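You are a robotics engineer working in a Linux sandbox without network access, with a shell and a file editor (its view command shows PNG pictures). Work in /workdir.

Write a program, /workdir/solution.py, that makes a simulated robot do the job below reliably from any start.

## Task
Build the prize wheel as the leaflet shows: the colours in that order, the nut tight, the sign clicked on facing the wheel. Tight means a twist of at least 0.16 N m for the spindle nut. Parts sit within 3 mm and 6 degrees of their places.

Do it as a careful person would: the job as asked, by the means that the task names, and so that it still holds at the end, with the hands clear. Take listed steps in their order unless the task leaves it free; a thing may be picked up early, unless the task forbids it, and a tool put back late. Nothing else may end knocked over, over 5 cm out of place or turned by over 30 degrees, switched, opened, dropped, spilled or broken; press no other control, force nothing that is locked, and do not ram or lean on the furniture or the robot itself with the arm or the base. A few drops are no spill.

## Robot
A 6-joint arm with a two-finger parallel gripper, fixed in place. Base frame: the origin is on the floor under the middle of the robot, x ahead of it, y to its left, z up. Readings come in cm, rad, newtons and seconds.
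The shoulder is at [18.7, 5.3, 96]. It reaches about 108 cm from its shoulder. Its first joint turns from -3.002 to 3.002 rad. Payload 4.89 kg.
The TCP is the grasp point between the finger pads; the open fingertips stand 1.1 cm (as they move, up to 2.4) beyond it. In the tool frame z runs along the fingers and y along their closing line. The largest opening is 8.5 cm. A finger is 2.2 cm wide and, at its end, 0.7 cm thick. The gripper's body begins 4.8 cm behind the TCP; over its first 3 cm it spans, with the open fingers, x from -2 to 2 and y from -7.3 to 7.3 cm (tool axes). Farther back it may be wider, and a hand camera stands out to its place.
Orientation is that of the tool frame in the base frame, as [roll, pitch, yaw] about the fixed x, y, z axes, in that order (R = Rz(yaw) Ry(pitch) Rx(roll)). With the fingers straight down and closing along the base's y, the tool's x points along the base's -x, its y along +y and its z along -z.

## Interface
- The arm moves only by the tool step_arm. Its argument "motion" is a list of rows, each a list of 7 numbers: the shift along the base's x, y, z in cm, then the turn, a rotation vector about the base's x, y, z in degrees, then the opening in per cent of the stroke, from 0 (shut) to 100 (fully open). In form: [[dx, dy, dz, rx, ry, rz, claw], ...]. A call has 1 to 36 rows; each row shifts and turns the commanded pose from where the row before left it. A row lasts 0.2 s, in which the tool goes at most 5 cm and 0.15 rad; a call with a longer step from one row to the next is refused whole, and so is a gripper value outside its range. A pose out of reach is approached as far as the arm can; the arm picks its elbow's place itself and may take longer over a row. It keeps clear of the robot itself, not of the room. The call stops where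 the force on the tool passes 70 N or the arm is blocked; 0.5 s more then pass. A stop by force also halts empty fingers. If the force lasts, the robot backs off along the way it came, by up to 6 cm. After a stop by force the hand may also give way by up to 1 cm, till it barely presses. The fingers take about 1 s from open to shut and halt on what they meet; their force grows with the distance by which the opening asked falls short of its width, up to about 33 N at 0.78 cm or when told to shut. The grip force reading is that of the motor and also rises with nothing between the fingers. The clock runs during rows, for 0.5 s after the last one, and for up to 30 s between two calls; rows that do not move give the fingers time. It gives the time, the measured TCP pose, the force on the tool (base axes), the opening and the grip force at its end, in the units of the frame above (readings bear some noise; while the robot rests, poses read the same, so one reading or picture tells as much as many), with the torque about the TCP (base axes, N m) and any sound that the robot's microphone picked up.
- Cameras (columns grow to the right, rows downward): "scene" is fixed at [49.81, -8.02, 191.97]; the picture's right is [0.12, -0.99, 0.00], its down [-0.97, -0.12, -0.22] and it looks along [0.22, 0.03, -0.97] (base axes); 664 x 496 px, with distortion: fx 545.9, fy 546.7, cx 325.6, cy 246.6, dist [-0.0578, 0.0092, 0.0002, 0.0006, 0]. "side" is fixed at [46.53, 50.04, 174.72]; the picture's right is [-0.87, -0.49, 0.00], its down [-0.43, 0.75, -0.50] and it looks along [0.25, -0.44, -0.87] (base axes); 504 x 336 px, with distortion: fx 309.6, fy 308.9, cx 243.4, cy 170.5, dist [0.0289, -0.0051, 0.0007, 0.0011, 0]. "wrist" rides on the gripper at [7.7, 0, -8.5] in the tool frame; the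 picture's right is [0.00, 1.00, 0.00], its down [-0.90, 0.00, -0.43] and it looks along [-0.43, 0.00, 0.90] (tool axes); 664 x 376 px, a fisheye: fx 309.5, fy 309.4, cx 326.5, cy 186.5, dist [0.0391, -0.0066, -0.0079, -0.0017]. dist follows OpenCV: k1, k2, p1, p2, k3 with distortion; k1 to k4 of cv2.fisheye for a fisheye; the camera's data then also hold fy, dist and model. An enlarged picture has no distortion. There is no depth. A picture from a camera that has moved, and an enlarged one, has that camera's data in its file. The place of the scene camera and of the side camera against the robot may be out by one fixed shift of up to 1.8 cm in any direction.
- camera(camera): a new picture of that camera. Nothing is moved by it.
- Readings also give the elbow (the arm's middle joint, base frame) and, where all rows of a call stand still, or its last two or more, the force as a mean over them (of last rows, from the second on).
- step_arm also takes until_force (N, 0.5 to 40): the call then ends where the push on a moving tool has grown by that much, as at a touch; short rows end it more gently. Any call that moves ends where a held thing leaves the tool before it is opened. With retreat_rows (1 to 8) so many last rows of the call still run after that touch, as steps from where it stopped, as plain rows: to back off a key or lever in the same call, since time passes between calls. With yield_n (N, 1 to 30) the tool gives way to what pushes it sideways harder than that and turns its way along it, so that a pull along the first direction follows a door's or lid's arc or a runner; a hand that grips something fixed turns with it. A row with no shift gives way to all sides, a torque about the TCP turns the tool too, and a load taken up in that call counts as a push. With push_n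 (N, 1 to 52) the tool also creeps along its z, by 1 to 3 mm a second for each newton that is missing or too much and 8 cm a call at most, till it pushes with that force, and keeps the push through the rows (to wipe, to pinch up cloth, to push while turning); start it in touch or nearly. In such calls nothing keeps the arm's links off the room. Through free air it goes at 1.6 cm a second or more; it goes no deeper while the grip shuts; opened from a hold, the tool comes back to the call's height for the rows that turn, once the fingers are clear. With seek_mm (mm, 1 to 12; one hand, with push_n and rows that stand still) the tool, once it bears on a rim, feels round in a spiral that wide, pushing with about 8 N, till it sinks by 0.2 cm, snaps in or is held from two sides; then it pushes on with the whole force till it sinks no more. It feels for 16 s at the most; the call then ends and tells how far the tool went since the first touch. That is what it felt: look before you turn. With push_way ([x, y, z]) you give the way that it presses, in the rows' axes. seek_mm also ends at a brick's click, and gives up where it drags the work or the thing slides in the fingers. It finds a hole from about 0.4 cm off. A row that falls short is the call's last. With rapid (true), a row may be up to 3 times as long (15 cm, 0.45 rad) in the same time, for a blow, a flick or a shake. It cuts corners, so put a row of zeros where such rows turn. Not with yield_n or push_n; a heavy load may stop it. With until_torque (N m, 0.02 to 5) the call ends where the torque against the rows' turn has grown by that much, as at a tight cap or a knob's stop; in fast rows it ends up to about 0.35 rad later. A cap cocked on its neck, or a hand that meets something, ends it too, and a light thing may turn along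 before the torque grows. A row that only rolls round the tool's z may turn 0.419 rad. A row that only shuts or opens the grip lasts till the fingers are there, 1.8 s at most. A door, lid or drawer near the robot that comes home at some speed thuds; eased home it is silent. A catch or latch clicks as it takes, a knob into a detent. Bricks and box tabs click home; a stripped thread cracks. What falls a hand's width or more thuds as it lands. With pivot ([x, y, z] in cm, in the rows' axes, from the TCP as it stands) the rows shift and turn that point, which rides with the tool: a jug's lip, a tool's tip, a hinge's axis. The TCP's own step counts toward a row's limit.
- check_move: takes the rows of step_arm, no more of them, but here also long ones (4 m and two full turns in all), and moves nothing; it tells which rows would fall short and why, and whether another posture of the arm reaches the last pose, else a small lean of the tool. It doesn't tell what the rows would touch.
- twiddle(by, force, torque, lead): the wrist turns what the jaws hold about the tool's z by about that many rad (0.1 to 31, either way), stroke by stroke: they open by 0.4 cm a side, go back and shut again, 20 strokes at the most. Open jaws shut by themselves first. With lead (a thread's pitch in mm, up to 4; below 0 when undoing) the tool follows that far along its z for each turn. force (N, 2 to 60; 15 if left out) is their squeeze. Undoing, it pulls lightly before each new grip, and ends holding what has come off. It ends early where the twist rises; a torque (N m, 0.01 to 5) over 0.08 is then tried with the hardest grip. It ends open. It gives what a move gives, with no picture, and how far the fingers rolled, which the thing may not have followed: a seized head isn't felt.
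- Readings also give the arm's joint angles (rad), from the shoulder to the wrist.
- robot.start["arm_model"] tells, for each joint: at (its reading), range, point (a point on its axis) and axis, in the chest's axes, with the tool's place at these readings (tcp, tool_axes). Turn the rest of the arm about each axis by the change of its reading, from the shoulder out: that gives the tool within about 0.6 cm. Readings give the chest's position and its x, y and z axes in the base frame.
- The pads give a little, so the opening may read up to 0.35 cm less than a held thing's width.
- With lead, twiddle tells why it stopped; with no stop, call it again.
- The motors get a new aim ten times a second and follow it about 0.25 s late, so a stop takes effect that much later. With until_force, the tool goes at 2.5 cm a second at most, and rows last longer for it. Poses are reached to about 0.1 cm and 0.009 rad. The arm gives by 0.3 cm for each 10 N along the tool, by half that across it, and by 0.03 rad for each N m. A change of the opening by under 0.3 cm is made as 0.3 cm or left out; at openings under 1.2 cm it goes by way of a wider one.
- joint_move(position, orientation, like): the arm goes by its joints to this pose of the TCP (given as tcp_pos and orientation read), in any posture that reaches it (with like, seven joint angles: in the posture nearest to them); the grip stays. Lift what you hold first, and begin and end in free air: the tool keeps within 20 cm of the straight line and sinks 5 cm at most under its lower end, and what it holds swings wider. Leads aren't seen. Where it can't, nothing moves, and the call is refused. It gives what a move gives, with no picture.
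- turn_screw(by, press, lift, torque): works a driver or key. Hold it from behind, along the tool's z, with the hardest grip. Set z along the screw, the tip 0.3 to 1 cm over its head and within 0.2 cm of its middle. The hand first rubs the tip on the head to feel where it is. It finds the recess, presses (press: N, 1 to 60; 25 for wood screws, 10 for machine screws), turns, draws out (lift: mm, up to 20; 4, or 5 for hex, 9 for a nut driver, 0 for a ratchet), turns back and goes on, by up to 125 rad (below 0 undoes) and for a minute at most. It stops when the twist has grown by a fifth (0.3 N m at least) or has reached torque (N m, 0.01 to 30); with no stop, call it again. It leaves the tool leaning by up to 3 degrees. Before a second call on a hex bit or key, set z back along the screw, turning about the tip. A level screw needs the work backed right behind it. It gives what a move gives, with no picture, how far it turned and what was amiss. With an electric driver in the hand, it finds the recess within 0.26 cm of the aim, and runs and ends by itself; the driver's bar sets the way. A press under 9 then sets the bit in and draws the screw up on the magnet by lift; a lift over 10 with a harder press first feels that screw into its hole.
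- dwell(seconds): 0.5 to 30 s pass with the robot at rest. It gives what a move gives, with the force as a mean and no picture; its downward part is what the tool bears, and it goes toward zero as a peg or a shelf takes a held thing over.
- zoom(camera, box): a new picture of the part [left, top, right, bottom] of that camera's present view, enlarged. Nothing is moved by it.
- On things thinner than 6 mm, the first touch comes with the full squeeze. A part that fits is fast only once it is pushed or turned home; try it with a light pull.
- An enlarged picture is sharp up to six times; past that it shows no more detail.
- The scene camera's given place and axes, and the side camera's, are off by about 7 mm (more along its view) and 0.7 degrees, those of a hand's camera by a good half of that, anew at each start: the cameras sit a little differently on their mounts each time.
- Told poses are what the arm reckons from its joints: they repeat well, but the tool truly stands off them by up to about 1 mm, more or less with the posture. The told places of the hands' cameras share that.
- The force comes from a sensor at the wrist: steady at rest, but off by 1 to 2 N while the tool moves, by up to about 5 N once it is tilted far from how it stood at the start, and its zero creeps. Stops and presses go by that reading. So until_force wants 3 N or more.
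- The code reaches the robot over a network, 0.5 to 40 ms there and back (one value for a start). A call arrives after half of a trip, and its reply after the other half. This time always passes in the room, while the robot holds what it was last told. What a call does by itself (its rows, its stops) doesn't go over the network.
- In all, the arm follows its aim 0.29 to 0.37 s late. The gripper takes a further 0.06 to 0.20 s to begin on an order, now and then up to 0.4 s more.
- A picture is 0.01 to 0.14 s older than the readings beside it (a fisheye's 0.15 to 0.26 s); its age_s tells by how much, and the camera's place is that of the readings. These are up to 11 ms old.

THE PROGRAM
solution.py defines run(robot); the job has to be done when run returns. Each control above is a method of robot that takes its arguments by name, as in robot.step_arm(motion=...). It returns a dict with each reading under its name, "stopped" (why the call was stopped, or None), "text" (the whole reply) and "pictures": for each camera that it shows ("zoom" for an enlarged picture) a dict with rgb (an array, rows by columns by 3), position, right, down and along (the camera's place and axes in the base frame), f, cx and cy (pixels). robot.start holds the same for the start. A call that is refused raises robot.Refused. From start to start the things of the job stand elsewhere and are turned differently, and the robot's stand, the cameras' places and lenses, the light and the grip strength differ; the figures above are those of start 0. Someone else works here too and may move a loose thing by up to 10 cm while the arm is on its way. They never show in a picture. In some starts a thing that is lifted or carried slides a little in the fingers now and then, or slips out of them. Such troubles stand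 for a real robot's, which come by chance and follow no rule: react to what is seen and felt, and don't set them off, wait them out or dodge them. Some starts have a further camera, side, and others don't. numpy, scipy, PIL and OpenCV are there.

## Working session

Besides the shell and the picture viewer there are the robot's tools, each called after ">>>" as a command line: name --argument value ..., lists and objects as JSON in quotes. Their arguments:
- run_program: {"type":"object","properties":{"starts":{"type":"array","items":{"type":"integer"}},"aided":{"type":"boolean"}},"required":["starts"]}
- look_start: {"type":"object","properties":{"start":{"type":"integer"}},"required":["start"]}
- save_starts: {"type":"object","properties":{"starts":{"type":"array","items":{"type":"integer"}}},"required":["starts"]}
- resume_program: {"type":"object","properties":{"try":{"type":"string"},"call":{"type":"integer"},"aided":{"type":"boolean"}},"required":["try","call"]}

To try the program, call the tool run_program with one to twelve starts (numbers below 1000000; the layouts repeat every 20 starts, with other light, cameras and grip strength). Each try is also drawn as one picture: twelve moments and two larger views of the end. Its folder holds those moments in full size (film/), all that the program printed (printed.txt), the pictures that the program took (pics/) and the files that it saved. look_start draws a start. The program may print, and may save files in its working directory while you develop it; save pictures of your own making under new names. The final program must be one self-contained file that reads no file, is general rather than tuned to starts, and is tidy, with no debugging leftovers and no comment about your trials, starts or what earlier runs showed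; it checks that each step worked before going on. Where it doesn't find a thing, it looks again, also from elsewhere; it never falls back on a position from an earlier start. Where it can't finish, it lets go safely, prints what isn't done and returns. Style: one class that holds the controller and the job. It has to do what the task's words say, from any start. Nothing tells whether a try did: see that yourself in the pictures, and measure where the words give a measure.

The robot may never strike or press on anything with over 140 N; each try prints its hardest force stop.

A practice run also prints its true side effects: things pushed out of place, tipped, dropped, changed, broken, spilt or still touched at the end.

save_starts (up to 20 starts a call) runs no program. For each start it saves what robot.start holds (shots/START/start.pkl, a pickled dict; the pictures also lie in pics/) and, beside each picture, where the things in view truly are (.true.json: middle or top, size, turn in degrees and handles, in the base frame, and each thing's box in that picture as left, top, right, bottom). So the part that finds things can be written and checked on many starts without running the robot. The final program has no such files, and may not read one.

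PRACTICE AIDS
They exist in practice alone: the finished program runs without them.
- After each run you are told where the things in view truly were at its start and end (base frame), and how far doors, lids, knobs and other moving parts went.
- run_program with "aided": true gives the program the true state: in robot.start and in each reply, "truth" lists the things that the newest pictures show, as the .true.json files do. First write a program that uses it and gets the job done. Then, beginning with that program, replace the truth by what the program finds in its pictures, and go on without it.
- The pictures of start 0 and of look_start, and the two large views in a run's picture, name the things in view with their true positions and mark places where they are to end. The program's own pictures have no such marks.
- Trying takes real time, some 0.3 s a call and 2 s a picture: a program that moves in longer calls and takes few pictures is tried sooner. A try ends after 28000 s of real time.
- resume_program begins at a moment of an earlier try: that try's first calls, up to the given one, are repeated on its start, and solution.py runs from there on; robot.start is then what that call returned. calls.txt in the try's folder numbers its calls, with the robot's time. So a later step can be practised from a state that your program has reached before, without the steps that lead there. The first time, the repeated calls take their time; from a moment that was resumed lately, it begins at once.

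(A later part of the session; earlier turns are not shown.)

>>> run_program --starts '[300,301,302,303,304,305,306,307,308,309]' --aided false

```text
start 300: the program ran to its end; ended at 963 s after 417 calls; force stops 0; side effects: none; picture: runs/051_start300/film.png
truly, at the start (base frame, cm): prize wheel foot middle [79.9, -1.4, 78.9], turned -88.0 degrees; bearing collar middle [59.4, 31.1, 76.3], turned -130.0 degrees; spinning wheel middle [78.3, 24.7, 77.4], turned -90.0 degrees; red prize wedge middle [75.0, -41.0, 77.3], turned -96.0 degrees; white prize wedge middle [86.4, -23.0, 77.1], turned -59.0 degrees; blue prize wedge middle [65.2, -36.2, 77.3], turned -90.0 degrees; yellow prize wedge middle [85.2, -44.1, 77.3], turned -90.0 degrees; green prize wedge middle [72.0, -54.7, 76.4], turned -111.0 degrees; pink prize wedge middle [85.2, -36.2, 77.3], turned -90.0 degrees; black prize wedge middle [75.1, -24.5, 77.3], turned -148.0 degrees; orange prize wedge middle [65.2, -28.3, 77.3], turned -90.0 degrees; hub cover middle [75.5, 47.1, 76.0], turned 43.0 degrees; pointer post middle [67.0, 16.4, 80.2], turned -90.0 degrees; pointer arrow middle [68.7, -15.5, 75.6], turned 98.0 degrees; spindle nut middle [61.1, 4.3, 75.7], turned -71.0 degrees; prize wheel sign middle [99.3, 35.2, 76.0], turned 123.0 degrees
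truly, at the end (base frame, cm): prize wheel foot middle [79.9, -1.4, 78.9], turned -88.0 degrees; bearing collar middle [77.0, -1.5, 77.0], turned -170.0 degrees; spinning wheel middle [77.0, -1.5, 79.3], turned -87.0 degrees; red prize wedge middle [82.7, -1.1, 79.8], turned -87.0 degrees; white prize wedge middle [81.2, -5.3, 79.8], turned -132.0 degrees; blue prize wedge middle [77.3, -7.2, 79.8], turned -177.0 degrees; yellow prize wedge middle [73.2, -5.7, 79.8], turned 138.0 degrees; green prize wedge middle [71.3, -1.8, 79.8], turned 93.0 degrees; pink prize wedge middle [72.8, 2.3, 79.8], turned 48.0 degrees; black prize wedge middle [76.7, 4.2, 79.8], turned 3.0 degrees; orange prize wedge middle [80.8, 2.8, 79.8], turned -42.0 degrees; hub cover middle [77.0, -1.5, 80.4], turned 10.0 degrees; pointer post middle [89.4, -1.1, 80.5], turned -89.0 degrees; pointer arrow middle [87.4, -1.1, 82.8], turned -89.0 degrees; spindle nut middle [77.0, -1.5, 82.4], turned -88.0 degrees; prize wheel sign middle [89.4, -1.1, 86.4], turned -89.0 degrees
The prize wheel is built.

start 301: the program ran to its end; ended at 994 s after 418 calls; force stops 0; side effects: none; picture: runs/051_start301/film.png
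truly, at the start (base frame, cm): prize wheel foot middle [66.4, 0.4, 78.9], turned -91.0 degrees; bearing collar middle [61.7, 51.2, 75.8], turned 115.0 degrees; spinning wheel middle [63.4, 27.3, 77.4], turned -86.0 degrees; red prize wedge middle [60.2, -31.2, 77.3], turned -90.0 degrees; white prize wedge middle [68.0, -13.9, 76.4], turned 95.0 degrees; blue prize wedge middle [47.8, -24.6, 77.3], turned 36.0 degrees; yellow prize wedge middle [84.1, -38.0, 76.4], turned 142.0 degrees; green prize wedge middle [50.9, -48.1, 76.4], turned 155.0 degrees; pink prize wedge middle [70.2, -31.2, 77.3], turned -90.0 degrees; black prize wedge middle [47.0, -9.3, 76.4], turned -99.0 degrees; orange prize wedge middle [45.0, 6.3, 76.4], turned 10.0 degrees; hub cover middle [45.2, 39.5, 76.6], turned 166.0 degrees; pointer post middle [52.7, 18.2, 80.2], turned -86.0 degrees; pointer arrow middle [61.4, -39.4, 76.5], turned 89.0 degrees; spindle nut middle [65.0, 44.7, 75.7], turned 106.0 degrees; prize wheel sign middle [75.9, 41.5, 76.2], turned 2.0 degrees
truly, at the end (base frame, cm): prize wheel foot middle [66.4, 0.4, 78.9], turned -91.0 degrees; bearing collar middle [63.5, 0.4, 77.0], turned 71.0 degrees; spinning wheel middle [63.5, 0.4, 79.3], turned -91.0 degrees; red prize wedge middle [69.2, 0.2, 79.8], turned -91.0 degrees; white prize wedge middle [67.3, -3.6, 79.8], turned -136.0 degrees; blue prize wedge middle [63.3, -5.2, 79.8], turned 179.0 degrees; yellow prize wedge middle [59.4, -3.5, 79.8], turned 134.0 degrees; green prize wedge middle [57.8, 0.5, 79.8], turned 89.0 degrees; pink prize wedge middle [59.5, 4.5, 79.8], turned 43.0 degrees; black prize wedge middle [63.6, 6.0, 79.8], turned -1.0 degrees; orange prize wedge middle [67.6, 4.4, 79.8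], turned -46.0 degrees; hub cover middle [63.5, 0.4, 80.4], turned 113.0 degrees; pointer post middle [75.9, 0.2, 80.5], turned -92.0 degrees; pointer arrow middle [73.9, 0.2, 82.8], turned -92.0 degrees; spindle nut middle [63.5, 0.4, 82.4], turned 59.0 degrees; prize wheel sign middle [75.9, 0.2, 86.4], turned -92.0 degrees
The prize wheel is built.

start 302: the program ran to its end; ended at 938 s after 378 calls; force stops 0; side effects: none; picture: runs/051_start302/film.png
truly, at the start (base frame, cm): prize wheel foot middle [70.0, 0.1, 78.9], turned -79.0 degrees; bearing collar middle [52.4, 13.3, 75.8], turned 0.0 degrees; spinning wheel middle [68.3, 29.7, 77.4], turned -90.0 degrees; red prize wedge middle [63.1, -29.8, 77.3], turned -89.0 degrees; white prize wedge middle [74.6, -17.7, 77.3], turned -11.0 degrees; blue prize wedge middle [51.2, -35.9, 77.3], turned 93.0 degrees; yellow prize wedge middle [81.6, -39.6, 76.7], turned 6.0 degrees; green prize wedge middle [63.2, -37.7, 77.3], turned -89.0 degrees; pink prize wedge middle [73.1, -29.8, 77.3], turned -89.0 degrees; black prize wedge middle [50.4, -6.4, 76.4], turned -131.0 degrees; orange prize wedge middle [52.9, -19.1, 77.3], turned 101.0 degrees; hub cover middle [52.1, 5.6, 76.0], turned 17.0 degrees; pointer post middle [57.0, 21.4, 80.2], turned -90.0 degrees; pointer arrow middle [62.9, -48.5, 75.6], turned 79.0 degrees; spindle nut middle [62.0, 52.5, 75.7], turned -46.0 degrees; prize wheel sign middle [78.7, 39.5, 78.9], turned -90.0 degrees
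truly, at the end (base frame, cm): prize wheel foot middle [70.0, 0.1, 78.9], turned -79.0 degrees; bearing collar middle [67.2, -0.5, 77.0], turned -12.0 degrees; spinning wheel middle [67.2, -0.5, 79.3], turned -80.0 degrees; red prize wedge middle [72.8, 0.5, 79.8], turned -80.0 degrees; white prize wedge middle [71.8, -3.8, 79.8], turned -125.0 degrees; blue prize wedge middle [68.2, -6.0, 79.8], turned -170.0 degrees; yellow prize wedge middle [63.9, -5.1, 79.8], turned 145.0 degrees; green prize wedge middle [61.6, -1.4, 79.8], turned 100.0 degrees; pink prize wedge middle [62.6, 2.8, 79.8], turned 55.0 degrees; black prize wedge middle [66.2, 5.1, 79.8], turned 10.0 degrees; orange prize wedge middle [70.5, 4.1, 79.8], turned -36.0 degrees; hub cover middle [67.2, -0.5, 80.4], turned 1.0 degrees; pointer post middle [79.4, 1.8, 80.5], turned -80.0 degrees; pointer arrow middle [77.4, 1.4, 82.8], turned -79.0 degrees; spindle nut middle [67.2, -0.5, 82.4], turned -79.0 degrees; prize wheel sign middle [79.4, 1.8, 86.4], turned -80.0 degrees
The prize wheel is built.

start 303: the program ran to its end; ended at 1079 s after 430 calls; force stops 0; side effects: none; picture: runs/051_start303/film.png
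truly, at the start (base frame, cm): prize wheel foot middle [65.0, -4.0, 78.9], turned -94.0 degrees; bearing collar middle [44.0, 12.1, 75.8], turned 61.0 degrees; spinning wheel middle [63.3, 24.7, 77.4], turned -90.0 degrees; red prize wedge middle [60.5, -36.4, 77.3], turned -90.0 degrees; white prize wedge middle [71.5, -20.7, 76.8], turned 142.0 degrees; blue prize wedge middle [45.2, -34.0, 77.2], turned 20.0 degrees; yellow prize wedge middle [78.0, -46.0, 77.0], turned -45.0 degrees; green prize wedge middle [48.5, -47.0, 77.3], turned -25.0 degrees; pink prize wedge middle [70.5, -36.4, 77.3], turned -90.0 degrees; black prize wedge middle [58.7, -23.7, 77.2], turned 77.0 degrees; orange prize wedge middle [46.2, 2.8, 76.4], turned -46.0 degrees; hub cover middle [58.0, 46.5, 76.0], turned -116.0 degrees; pointer post middle [52.0, 16.4, 80.2], turned -90.0 degrees; pointer arrow middle [46.6, -7.9, 75.6], turned -108.0 degrees; spindle nut middle [49.8, 43.4, 75.7], turned -93.0 degrees; prize wheel sign middle [79.8, 30.4, 76.0], turned -19.0 degrees
truly, at the end (base frame, cm): prize wheel foot middle [65.0, -4.0, 78.9], turned -94.0 degrees; bearing collar middle [62.0, -3.8, 77.0], turned 4.0 degrees; spinning wheel middle [62.1, -3.9, 79.3], turned -94.0 degrees; red prize wedge middle [67.7, -4.3, 79.8], turned -94.0 degrees; white prize wedge middle [65.7, -8.2, 79.8], turned -139.0 degrees; blue prize wedge middle [61.6, -9.5, 79.8], turned 176.0 degrees; yellow prize wedge middle [57.8, -7.6, 79.8], turned 131.0 degrees; green prize wedge middle [56.4, -3.4, 79.8], turned 86.0 degrees; pink prize wedge middle [58.4, 0.4, 79.8], turned 41.0 degrees; black prize wedge middle [62.5, 1.8, 79.8], turned -5.0 degrees; orange prize wedge middle [66.5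, -0.1, 79.8], turned -49.0 degrees; hub cover middle [62.1, -3.8, 80.4], turned -168.0 degrees; pointer post middle [74.5, -4.6, 80.5], turned -93.0 degrees; pointer arrow middle [72.5, -4.4, 82.8], turned -93.0 degrees; spindle nut middle [62.1, -3.8, 82.4], turned -153.0 degrees; prize wheel sign middle [74.4, -4.6, 86.4], turned -95.0 degrees
Setback: the collar has slipped out of the fingers.
The prize wheel is built.

start 304: the program ran to its end; ended at 992 s after 409 calls; force stops 0; side effects: none; picture: runs/051_start304/film.png
truly, at the start (base frame, cm): prize wheel foot middle [62.9, 1.9, 78.9], turned 1.0 degrees; bearing collar middle [46.4, 9.8, 75.8], turned -87.0 degrees; spinning wheel middle [58.3, 29.7, 77.4], turned -90.0 degrees; red prize wedge middle [54.7, -33.7, 77.3], turned -82.0 degrees; white prize wedge middle [67.8, -17.4, 77.1], turned 179.0 degrees; blue prize wedge middle [40.7, -11.6, 76.4], turned 49.0 degrees; yellow prize wedge middle [65.1, -38.8, 77.3], turned -87.0 degrees; green prize wedge middle [44.0, -51.5, 76.4], turned -84.0 degrees; pink prize wedge middle [64.7, -30.9, 77.3], turned -87.0 degrees; black prize wedge middle [54.2, -23.5, 77.3], turned -87.0 degrees; orange prize wedge middle [42.5, -25.8, 77.3], turned -2.0 degrees; hub cover middle [42.7, 42.1, 76.9], turned -55.0 degrees; pointer post middle [47.0, 21.4, 80.2], turned -90.0 degrees; pointer arrow middle [44.4, -38.4, 76.5], turned -120.0 degrees; spindle nut middle [50.1, -5.6, 75.7], turned 10.0 degrees; prize wheel sign middle [66.0, 43.8, 76.3], turned -179.0 degrees
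truly, at the end (base frame, cm): prize wheel foot middle [62.9, 1.9, 78.9], turned 1.0 degrees; bearing collar middle [63.0, -1.0, 77.0], turned -97.0 degrees; spinning wheel middle [63.0, -1.0, 79.3], turned -1.0 degrees; red prize wedge middle [63.1, 4.7, 79.8], turned -1.0 degrees; white prize wedge middle [67.0, 2.9, 79.8], turned -46.0 degrees; blue prize wedge middle [68.6, -1.1, 79.8], turned -91.0 degrees; yellow prize wedge middle [67.0, -5.1, 79.8], turned -136.0 degrees; green prize wedge middle [62.9, -6.7, 79.8], turned 179.0 degrees; pink prize wedge middle [58.9, -5.0, 79.8], turned 134.0 degrees; black prize wedge middle [57.3, -0.9, 79.8], turned 89.0 degrees; orange prize wedge middle [59.1, 3.0, 79.8], turned 44.0 degrees; hub cover middle [63.0, -1.0, 80.4], turned -99.0 degrees; pointer post middle [62.7, 11.4, 80.5], turned -89.0 degrees; pointer arrow middle [62.8, 9.4, 82.8], turned 1.0 degrees; spindle nut middle [62.9, -1.0, 82.4], turned -31.0 degrees; prize wheel sign middle [62.7, 11.4, 86.4], turned 0.0 degrees
The prize wheel is built.

start 305: the program ran to its end; ended at 985 s after 407 calls; force stops 0; side effects: none; picture: runs/051_start305/film.png
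truly, at the start (base frame, cm): prize wheel foot middle [71.0, -4.8, 78.9], turned -177.0 degrees; bearing collar middle [56.3, 51.1, 75.8], turned -156.0 degrees; spinning wheel middle [68.3, 29.7, 77.4], turned -90.0 degrees; red prize wedge middle [65.1, -35.2, 77.3], turned -96.0 degrees; white prize wedge middle [75.2, -23.3, 77.3], turned -90.0 degrees; blue prize wedge middle [55.2, -31.2, 77.3], turned -90.0 degrees; yellow prize wedge middle [98.6, -26.6, 76.4], turned 79.0 degrees; green prize wedge middle [64.2, -50.6, 76.4], turned 34.0 degrees; pink prize wedge middle [88.2, -25.8, 76.4], turned -5.0 degrees; black prize wedge middle [55.1, -6.2, 76.4], turned 159.0 degrees; orange prize wedge middle [55.2, -23.3, 77.3], turned -90.0 degrees; hub cover middle [51.3, 31.1, 76.9], turned -178.0 degrees; pointer post middle [57.0, 21.4, 80.2], turned -90.0 degrees; pointer arrow middle [55.5, -39.1, 76.5], turned -90.0 degrees; spindle nut middle [49.3, 23.5, 75.9], turned 165.0 degrees; prize wheel sign middle [79.7, 13.8, 76.0], turned 164.0 degrees
truly, at the end (base frame, cm): prize wheel foot middle [71.0, -4.8, 78.9], turned -177.0 degrees; bearing collar middle [70.8, -1.9, 77.0], turned 145.0 degrees; spinning wheel middle [70.8, -1.9, 79.3], turned -178.0 degrees; red prize wedge middle [71.1, -7.5, 79.8], turned -178.0 degrees; white prize wedge middle [67.0, -6.0, 79.8], turned 137.0 degrees; blue prize wedge middle [65.2, -2.1, 79.8], turned 92.0 degrees; yellow prize wedge middle [66.7, 1.9, 79.8], turned 47.0 degrees; green prize wedge middle [70.6, 3.8, 79.8], turned 2.0 degrees; pink prize wedge middle [74.7, 2.3, 79.8], turned -42.0 degrees; black prize wedge middle [76.5, -1.7, 79.8], turned -87.0 degrees; orange prize wedge middle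 [75.1, -5.8, 79.8], turned -133.0 degrees; hub cover middle [70.8, -1.9, 80.4], turned 150.0 degrees; pointer post middle [71.5, -14.3, 80.5], turned -87.0 degrees; pointer arrow middle [71.4, -12.3, 82.8], turned -177.0 degrees; spindle nut middle [70.8, -1.9, 82.4], turned 151.0 degrees; prize wheel sign middle [71.5, -14.3, 86.4], turned -177.0 degrees
Setback: the red has slipped out of the fingers.
The prize wheel is built.

start 306: the program ran to its end; ended at 984 s after 402 calls; force stops 0; side effects: none; picture: runs/051_start306/film.png
truly, at the start (base frame, cm): prize wheel foot middle [80.6, -1.4, 78.9], turned -161.0 degrees; bearing collar middle [58.9, 4.0, 75.8], turned -120.0 degrees; spinning wheel middle [78.3, 24.7, 77.4], turned -90.0 degrees; red prize wedge middle [75.2, -36.2, 77.3], turned -90.0 degrees; white prize wedge middle [89.3, -20.6, 76.4], turned 91.0 degrees; blue prize wedge middle [75.4, -20.1, 76.4], turned -92.0 degrees; yellow prize wedge middle [85.2, -44.1, 77.3], turned -90.0 degrees; green prize wedge middle [75.2, -44.1, 77.3], turned -90.0 degrees; pink prize wedge middle [86.2, -34.1, 77.3], turned -56.0 degrees; black prize wedge middle [60.6, -24.9, 77.3], turned -162.0 degrees; orange prize wedge middle [70.0, -54.6, 76.4], turned -173.0 degrees; hub cover middle [73.7, 44.3, 76.0], turned 126.0 degrees; pointer post middle [67.0, 16.4, 80.2], turned -90.0 degrees; pointer arrow middle [65.5, -44.1, 76.5], turned -90.0 degrees; spindle nut middle [57.9, 21.3, 75.7], turned -65.0 degrees; prize wheel sign middle [95.4, 31.7, 76.0], turned -133.0 degrees
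truly, at the end (base frame, cm): prize wheel foot middle [80.6, -1.4, 78.9], turned -161.0 degrees; bearing collar middle [79.6, 1.4, 77.0], turned -114.0 degrees; spinning wheel middle [79.6, 1.3, 79.3], turned -161.0 degrees; red prize wedge middle [81.4, -4.0, 79.8], turned -161.0 degrees; white prize wedge middle [77.1, -3.7, 79.8], turned 154.0 degrees; blue prize wedge middle [74.2, -0.5, 79.8], turned 108.0 degrees; yellow prize wedge middle [74.6, 3.8, 79.8], turned 64.0 degrees; green prize wedge middle [77.8, 6.7, 79.8], turned 19.0 degrees; pink prize wedge middle [82.2, 6.4, 79.8], turned -26.0 degrees; black prize wedge middle [85.0, 3.1, 79.8], turned -71.0 degrees; orange prize wedge middle [84.8, -1.2, 79.8], turned -116.0 degrees; hub cover middle [79.6, 1.3, 80.4], turned 97.0 degrees; pointer post middle [83.7, -10.4, 80.5], turned -71.0 degrees; pointer arrow middle [83.0, -8.5, 82.8], turned -161.0 degrees; spindle nut middle [79.6, 1.4, 82.4], turned -71.0 degrees; prize wheel sign middle [83.7, -10.4, 86.4], turned -160.0 degrees
The prize wheel is built.

start 307: the program ran to its end; ended at 1053 s after 429 calls; force stops 0; side effects: none; picture: runs/051_start307/film.png
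truly, at the start (base frame, cm): prize wheel foot middle [72.0, -11.3, 78.9], turned -111.0 degrees; bearing collar middle [53.8, 27.8, 75.8], turned 134.0 degrees; spinning wheel middle [73.3, 14.7, 77.4], turned -90.0 degrees; red prize wedge middle [72.5, -45.1, 77.3], turned -93.0 degrees; white prize wedge middle [83.0, -31.5, 77.0], turned -179.0 degrees; blue prize wedge middle [61.8, -49.5, 77.3], turned -179.0 degrees; yellow prize wedge middle [82.1, -53.4, 77.3], turned -93.0 degrees; green prize wedge middle [72.1, -56.9, 77.3], turned -70.0 degrees; pink prize wedge middle [82.5, -45.6, 77.3], turned -93.0 degrees; black prize wedge middle [72.9, -31.6, 77.1], turned 162.0 degrees; orange prize wedge middle [58.0, -30.5, 77.0], turned 42.0 degrees; hub cover middle [70.3, 37.3, 76.0], turned 70.0 degrees; pointer post middle [62.0, 6.4, 80.2], turned -90.0 degrees; pointer arrow middle [68.4, -65.6, 75.6], turned -118.0 degrees; spindle nut middle [54.1, 7.1, 75.7], turned -23.0 degrees; prize wheel sign middle [88.5, 21.2, 76.2], turned -131.0 degrees
truly, at the end (base frame, cm): prize wheel foot middle [72.0, -11.3, 78.9], turned -111.0 degrees; bearing collar middle [69.3, -10.3, 77.0], turned 137.0 degrees; spinning wheel middle [69.3, -10.3, 79.3], turned -113.0 degrees; red prize wedge middle [74.5, -12.6, 79.8], turned -113.0 degrees; white prize wedge middle [71.4, -15.6, 79.8], turned -158.0 degrees; blue prize wedge middle [67.0, -15.5, 79.8], turned 157.0 degrees; yellow prize wedge middle [64.0, -12.4, 79.8], turned 112.0 degrees; green prize wedge middle [64.1, -8.1, 79.8], turned 66.0 degrees; pink prize wedge middle [67.2, -5.0, 79.8], turned 22.0 degrees; black prize wedge middle [71.6, -5.1, 79.8], turned -24.0 degrees; orange prize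 wedge middle [74.5, -8.3, 79.8], turned -69.0 degrees; hub cover middle [69.3, -10.3, 80.4], turned 34.0 degrees; pointer post middle [80.9, -14.8, 80.5], turned -111.0 degrees; pointer arrow middle [79.1, -14.0, 82.8], turned -112.0 degrees; spindle nut middle [69.3, -10.3, 82.4], turned -51.0 degrees; prize wheel sign middle [80.9, -14.8, 86.4], turned -111.0 degrees
Setback: the red has been moved.
The prize wheel is built.

start 308: the program ran to its end; ended at 985 s after 406 calls; force stops 0; side effects: none; picture: runs/051_start308/film.png
truly, at the start (base frame, cm): prize wheel foot middle [70.1, -14.4, 78.9], turned -20.0 degrees; bearing collar middle [62.6, 35.2, 75.8], turned 27.0 degrees; spinning wheel middle [68.3, 14.7, 77.4], turned -90.0 degrees; red prize wedge middle [63.4, -51.5, 77.3], turned -13.0 degrees; white prize wedge middle [74.9, -34.1, 77.3], turned 164.0 degrees; blue prize wedge middle [53.4, -64.4, 76.4], turned -32.0 degrees; yellow prize wedge middle [75.2, -55.4, 77.3], turned -94.0 degrees; green prize wedge middle [53.1, -37.6, 77.3], turned -104.0 degrees; pink prize wedge middle [72.9, -45.6, 77.3], turned -89.0 degrees; black prize wedge middle [62.7, -37.9, 77.3], turned -89.0 degrees; orange prize wedge middle [51.3, -18.5, 76.4], turned -111.0 degrees; hub cover middle [52.0, 0.3, 76.0], turned 155.0 degrees; pointer post middle [57.0, 6.4, 80.2], turned -90.0 degrees; pointer arrow middle [51.5, -55.6, 76.5], turned 82.0 degrees; spindle nut middle [48.8, -6.7, 75.7], turned 141.0 degrees; prize wheel sign middle [86.7, 22.5, 76.0], turned -117.0 degrees
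truly, at the end (base frame, cm): prize wheel foot middle [70.1, -14.4, 78.9], turned -20.0 degrees; bearing collar middle [69.1, -17.1, 77.0], turned -6.0 degrees; spinning wheel middle [69.1, -17.2, 79.3], turned -22.0 degrees; red prize wedge middle [71.2, -12.0, 79.8], turned -22.0 degrees; white prize wedge middle [74.3, -15.0, 79.8], turned -67.0 degrees; blue prize wedge middle [74.4, -19.3, 79.8], turned -112.0 degrees; yellow prize wedge middle [71.3, -22.4, 79.8], turned -157.0 degrees; green prize wedge middle [67.0, -22.5, 79.8], turned 158.0 degrees; pink prize wedge middle [63.9, -19.4, 79.8], turned 113.0 degrees; black prize wedge middle [63.8, -15.0, 79.8], turned 68.0 degrees; orange prize wedge middle [66.9, -11.9, 79.8], turned 23.0 degrees; hub cover middle [69.1, -17.2, 80.4], turned 165.0 degrees; pointer post middle [73.3, -5.5, 80.5], turned -110.0 degrees; pointer arrow middle [72.6, -7.4, 82.8], turned -20.0 degrees; spindle nut middle [69.1, -17.1, 82.4], turned 130.0 degrees; prize wheel sign middle [73.3, -5.5, 86.4], turned -21.0 degrees
Setback: the cover has been moved.
The prize wheel is built.

start 309: the program ran to its end; ended at 1074 s after 429 calls; force stops 0; side effects: none; picture: runs/051_start309/film.png
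truly, at the start (base frame, cm): prize wheel foot middle [69.6, 3.4, 78.9], turned 99.0 degrees; bearing collar middle [49.3, 10.3, 75.8], turned 0.0 degrees; spinning wheel middle [68.5, 34.0, 77.4], turned -89.0 degrees; red prize wedge middle [64.3, -26.2, 77.3], turned -87.0 degrees; white prize wedge middle [73.8, -17.7, 77.3], turned -87.0 degrees; blue prize wedge middle [54.3, -26.7, 77.3], turned -87.0 degrees; yellow prize wedge middle [74.7, -33.5, 77.3], turned -87.0 degrees; green prize wedge middle [64.9, -36.8, 77.3], turned 80.0 degrees; pink prize wedge middle [98.6, -26.3, 76.4], turned 174.0 degrees; black prize wedge middle [49.7, 0.5, 76.4], turned -111.0 degrees; orange prize wedge middle [53.7, -42.6, 76.4], turned -133.0 degrees; hub cover middle [48.8, 36.9, 76.5], turned 125.0 degrees; pointer post middle [57.3, 25.5, 80.2], turned -89.0 degrees; pointer arrow middle [48.8, -34.0, 76.3], turned 78.0 degrees; spindle nut middle [48.9, 29.7, 75.7], turned -97.0 degrees; prize wheel sign middle [83.7, 45.6, 76.2], turned 52.0 degrees
truly, at the end (base frame, cm): prize wheel foot middle [69.6, 3.4, 78.9], turned 99.0 degrees; bearing collar middle [72.4, 3.9, 77.0], turned 0.0 degrees; spinning wheel middle [72.4, 3.9, 79.3], turned 99.0 degrees; red prize wedge middle [66.9, 3.0, 79.8], turned 99.0 degrees; white prize wedge middle [67.9, 7.2, 79.8], turned 54.0 degrees; blue prize wedge middle [71.6, 9.5, 79.8], turned 9.0 degrees; yellow prize wedge middle [75.8, 8.5, 79.8], turned -36.0 degrees; green prize wedge middle [78.1, 4.7, 79.8], turned -81.0 degrees; pink prize wedge middle [77.0, 0.5, 79.8], turned -126.0 degrees; black prize wedge middle [73.3, -1.8, 79.8], turned -171.0 degrees; orange prize wedge middle [69.1, -0.8, 79.8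], turned 144.0 degrees; hub cover middle [72.4, 3.9, 80.4], turned 97.0 degrees; pointer post middle [60.2, 1.9, 80.5], turned -82.0 degrees; pointer arrow middle [62.1, 2.2, 82.8], turned 98.0 degrees; spindle nut middle [72.4, 3.8, 82.4], turned -111.0 degrees; prize wheel sign middle [60.2, 1.9, 86.4], turned 98.0 degrees
Setback: the red has been moved.
The prize wheel is built.
```

```bash
cd /workdir; cp solution.py v/solution_051.py; ls runs/051_start300 runs/051_start300/film; for d in runs/051_start*; do echo == $d; grep -i "twiddle" $d/calls.txt | cut -c1-260; grep -i -c "snap" $d/calls.txt; done
```

```text
runs/051_start300:
calls.txt
film
film.png
pics
printed.txt
solution.py

runs/051_start300/film:
00_0s.png
01_38s.png
02_67s.png
03_136s.png
04_180s.png
05_223s.png
06_288s.png
07_366s.png
08_463s.png
09_628s.png
10_821s.png
11_963s.png
== runs/051_start300
303 628.4 s twiddle
304 690.6 s twiddle
305 737.2 s twiddle
306 749.4 s twiddle
0
== runs/051_start301
294 634.8 s twiddle
295 697.3 s twiddle
296 743.3 s twiddle
297 755.6 s twiddle
0
== runs/051_start302
297 659.7 s twiddle
298 723.5 s twiddle
299 771.2 s twiddle
300 784.0 s twiddle
0
== runs/051_start303
311 685.5 s twiddle
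312 748.3 s twiddle
313 794.2 s twiddle
314 806.2 s twiddle
0
== runs/051_start304
296 648.0 s twiddle
297 711.4 s twiddle
298 758.2 s twiddle
299 770.6 s twiddle
0
== runs/051_start305
310 683.4 s twiddle
311 745.5 s twiddle
312 792.9 s twiddle
313 805.0 s twiddle
0
== runs/051_start306
295 649.8 s twiddle
296 712.7 s twiddle
297 761.3 s twiddle
298 773.9 s twiddle
0
== runs/051_start307
328 716.7 s twiddle
329 779.3 s twiddle
330 825.2 s twiddle
331 837.3 s twiddle
0
== runs/051_start308
310 679.7 s twiddle
311 742.3 s twiddle
312 788.4 s twiddle
313 800.8 s twiddle
0
== runs/051_start309
315 722.6 s twiddle
316 785.5 s twiddle
317 840.2 s twiddle
318 852.6 s twiddle
0
```

```bash
cd /workdir && python3 - <<'E'
import glob,cv2,numpy as np
ims=[]
for d in sorted(glob.glob('runs/051_start*')):
    f=sorted(glob.glob(d+'/film/11_*'))[0]
    im=cv2.imread(f); im=cv2.resize(im,(498,372)); cv2.putText(im,d[-3:],(5,25),0,0.8,(0,255,255),2); ims.append(im)
while len(ims)%4: ims.append(np.zeros_like(ims[0]))
cv2.imwrite('v/a.jpg',np.vstack([np.hstack(ims[i:i+4]) for i in range(0,len(ims),4)]))
ims=[]
for d in sorted(glob.glob('runs/051_start*')):
    fs=sorted(glob.glob(d+'/pics/*_zoom.png'))
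    for f in fs[-2:]:
        im=cv2.imread(f); im=cv2.resize(im,(330,330)); cv2.putText(im,d[-3:],(5,25),0,0.8,(0,255,255),2); ims.append(im)
while len(ims)%6: ims.append(np.zeros_like(ims[0]))
cv2.imwrite('v/b.jpg',np.vstack([np.hstack(ims[i:i+6]) for i in range(0,len(ims),6)]))
E
```

```text
(no output)
```

View /workdir/v/a.jpg

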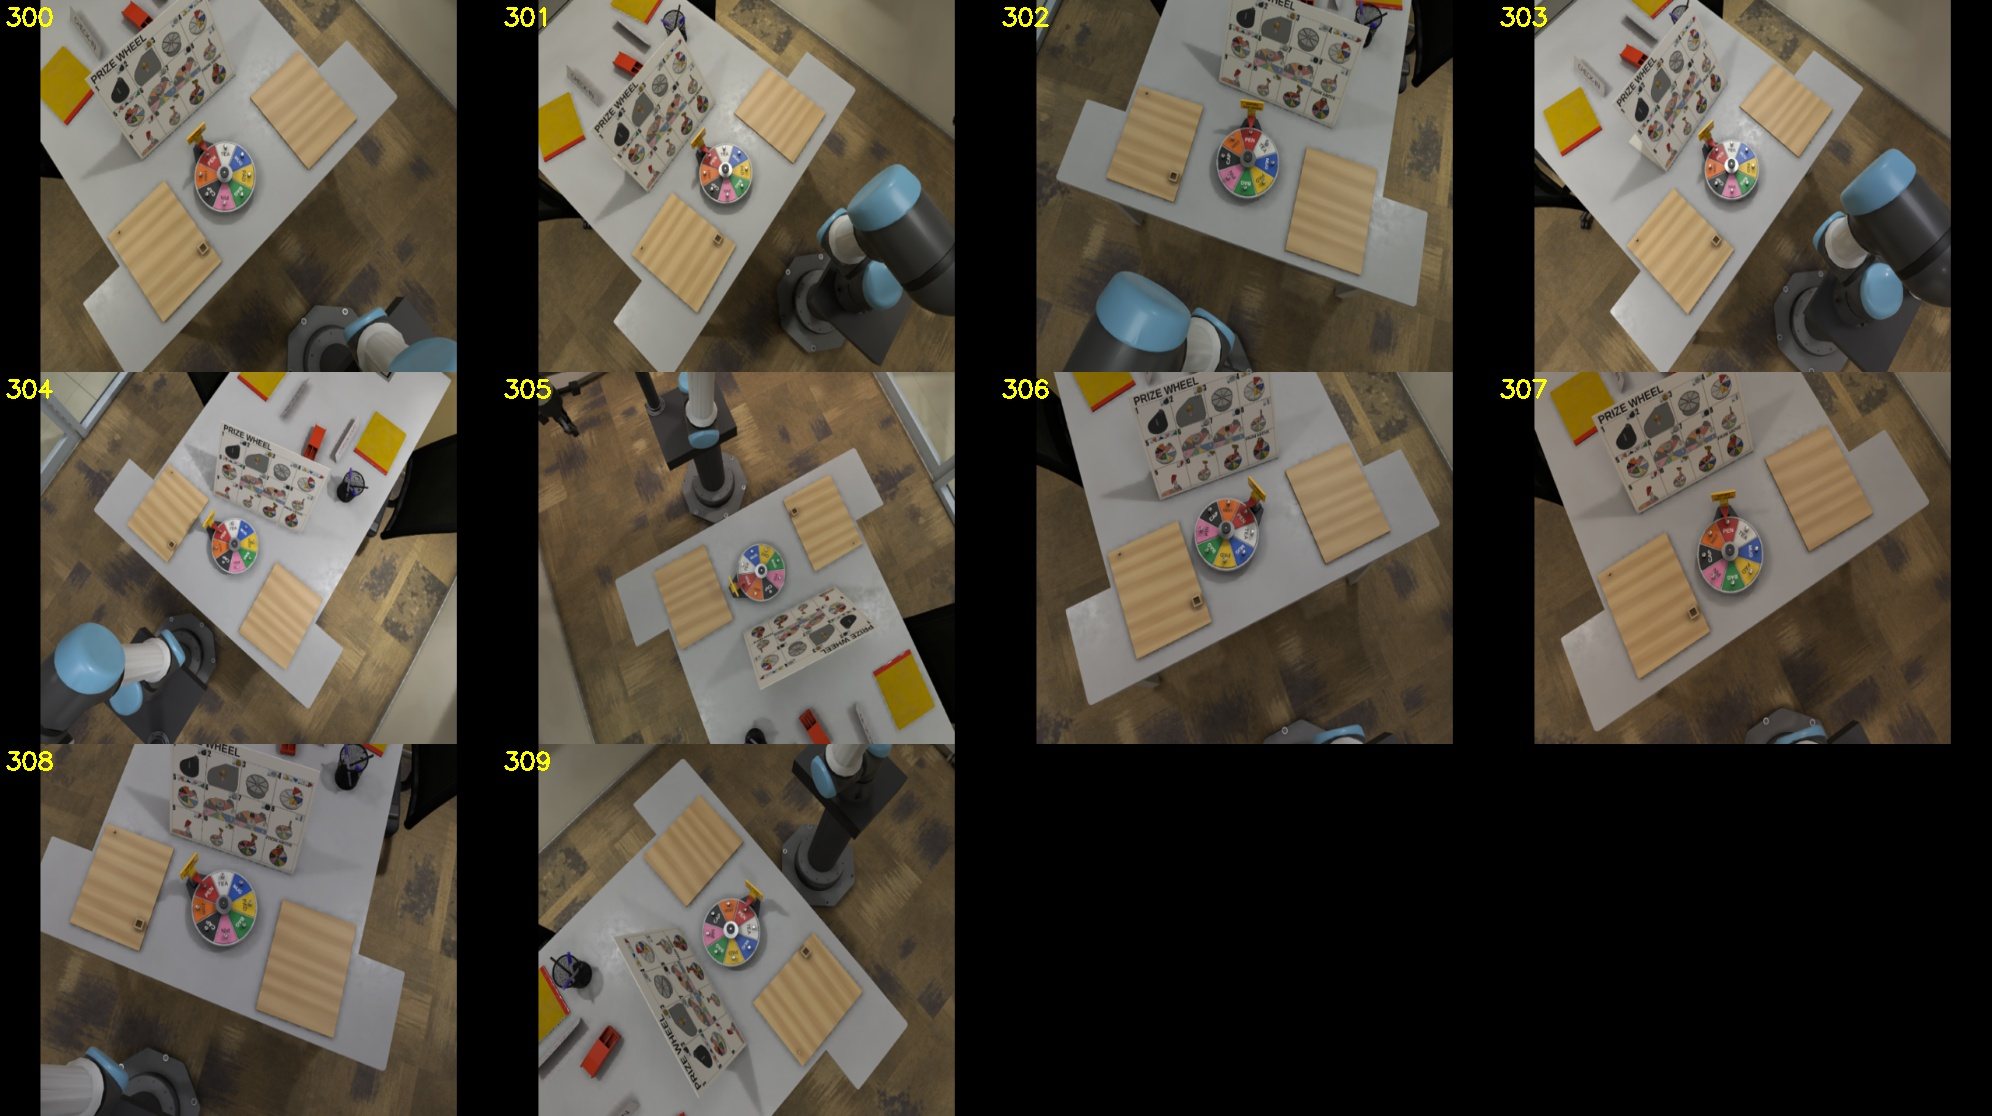

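View /workdir/v/b.jpg

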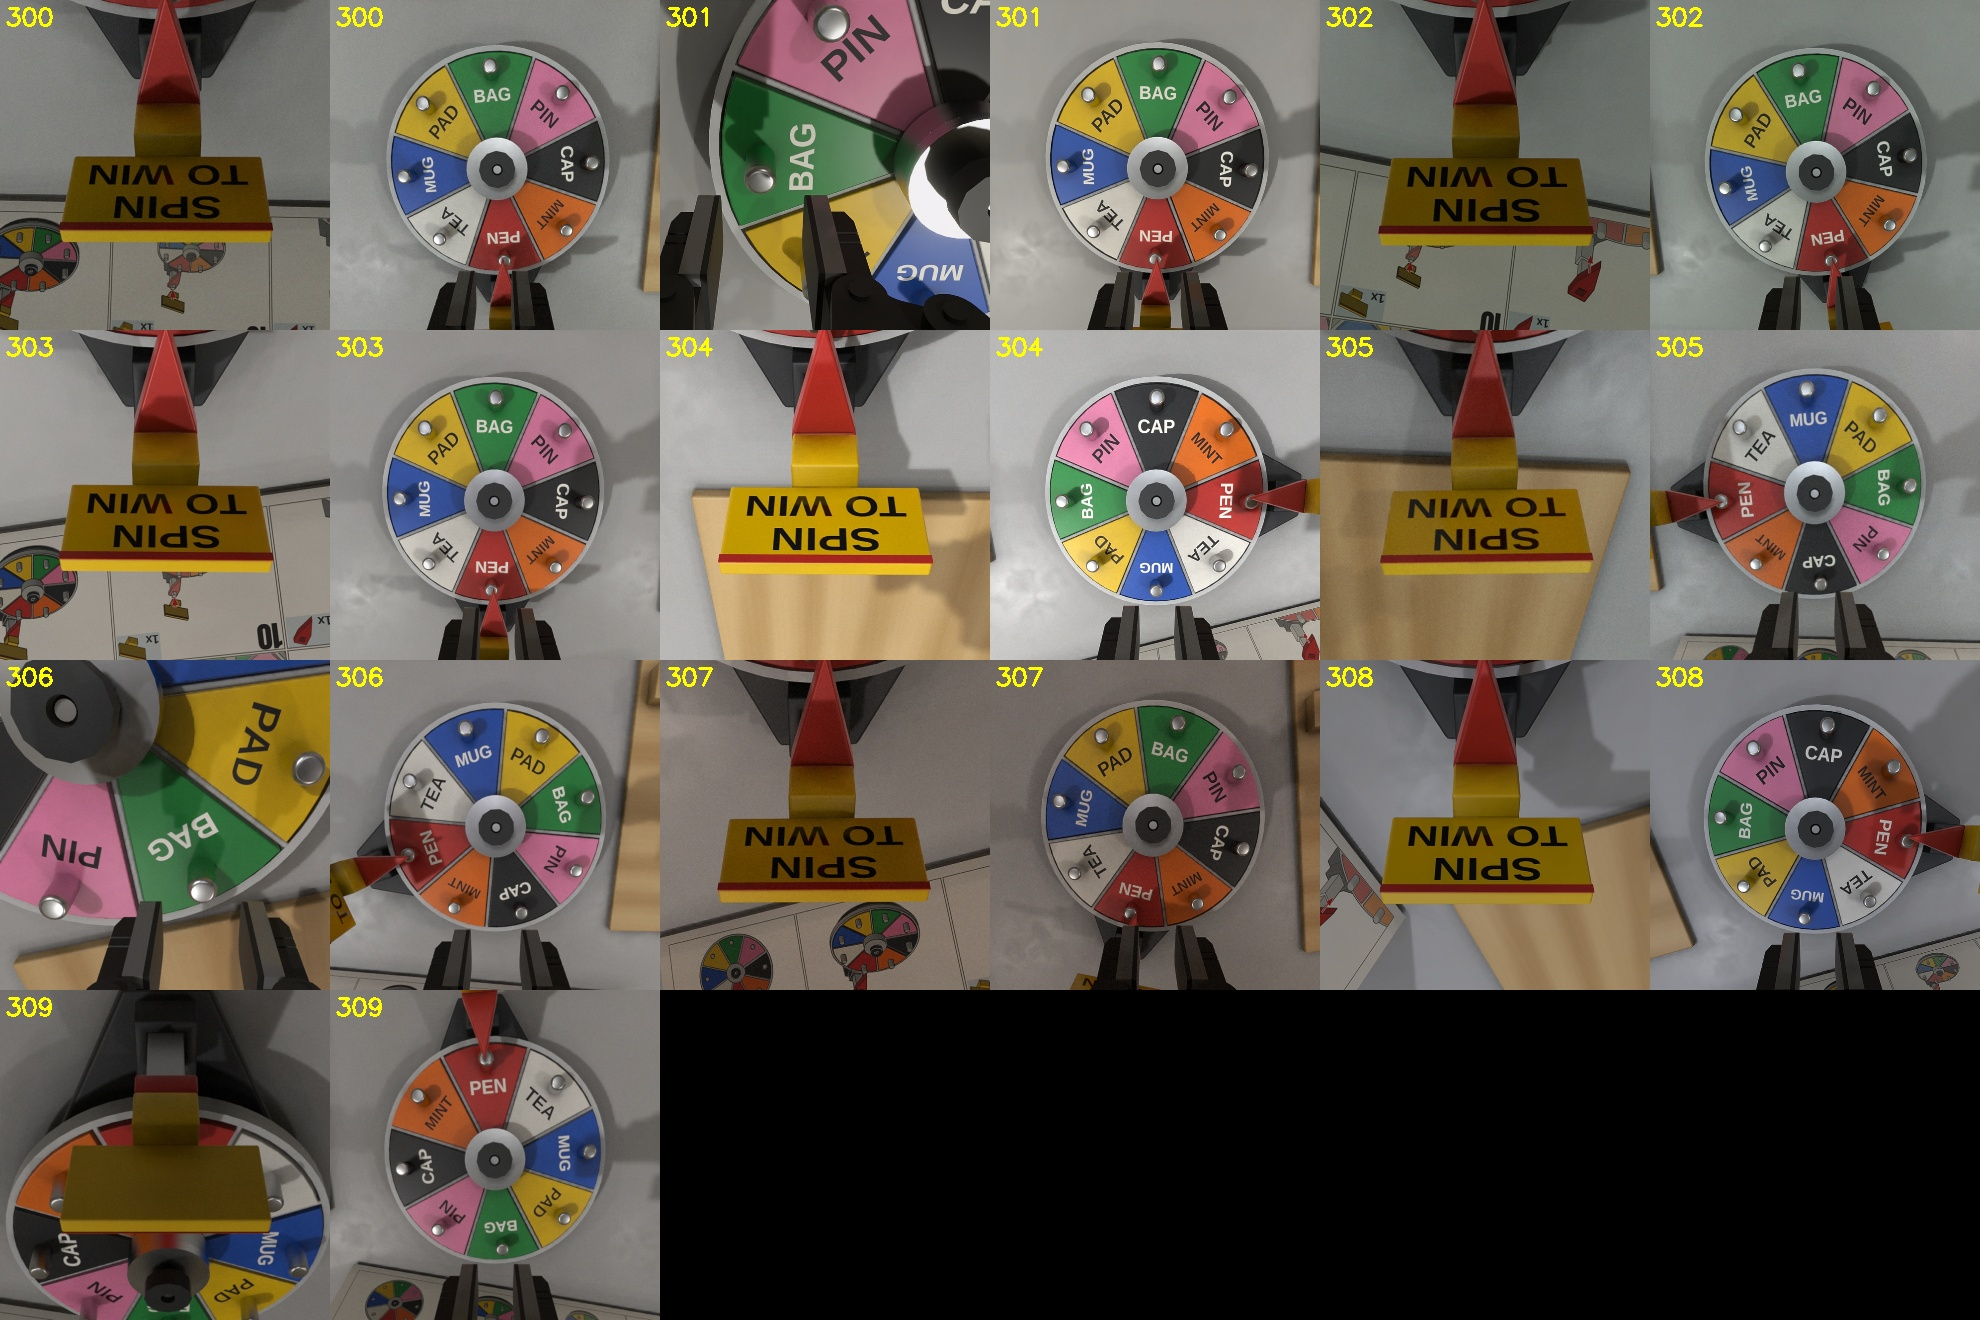

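```bash
cd /workdir && grep -h -i "twiddle" runs/050_start*/log.txt | cut -c1-330 | head -12; cmp solution.py v/solution_051.py && echo same
```

```text
same
```

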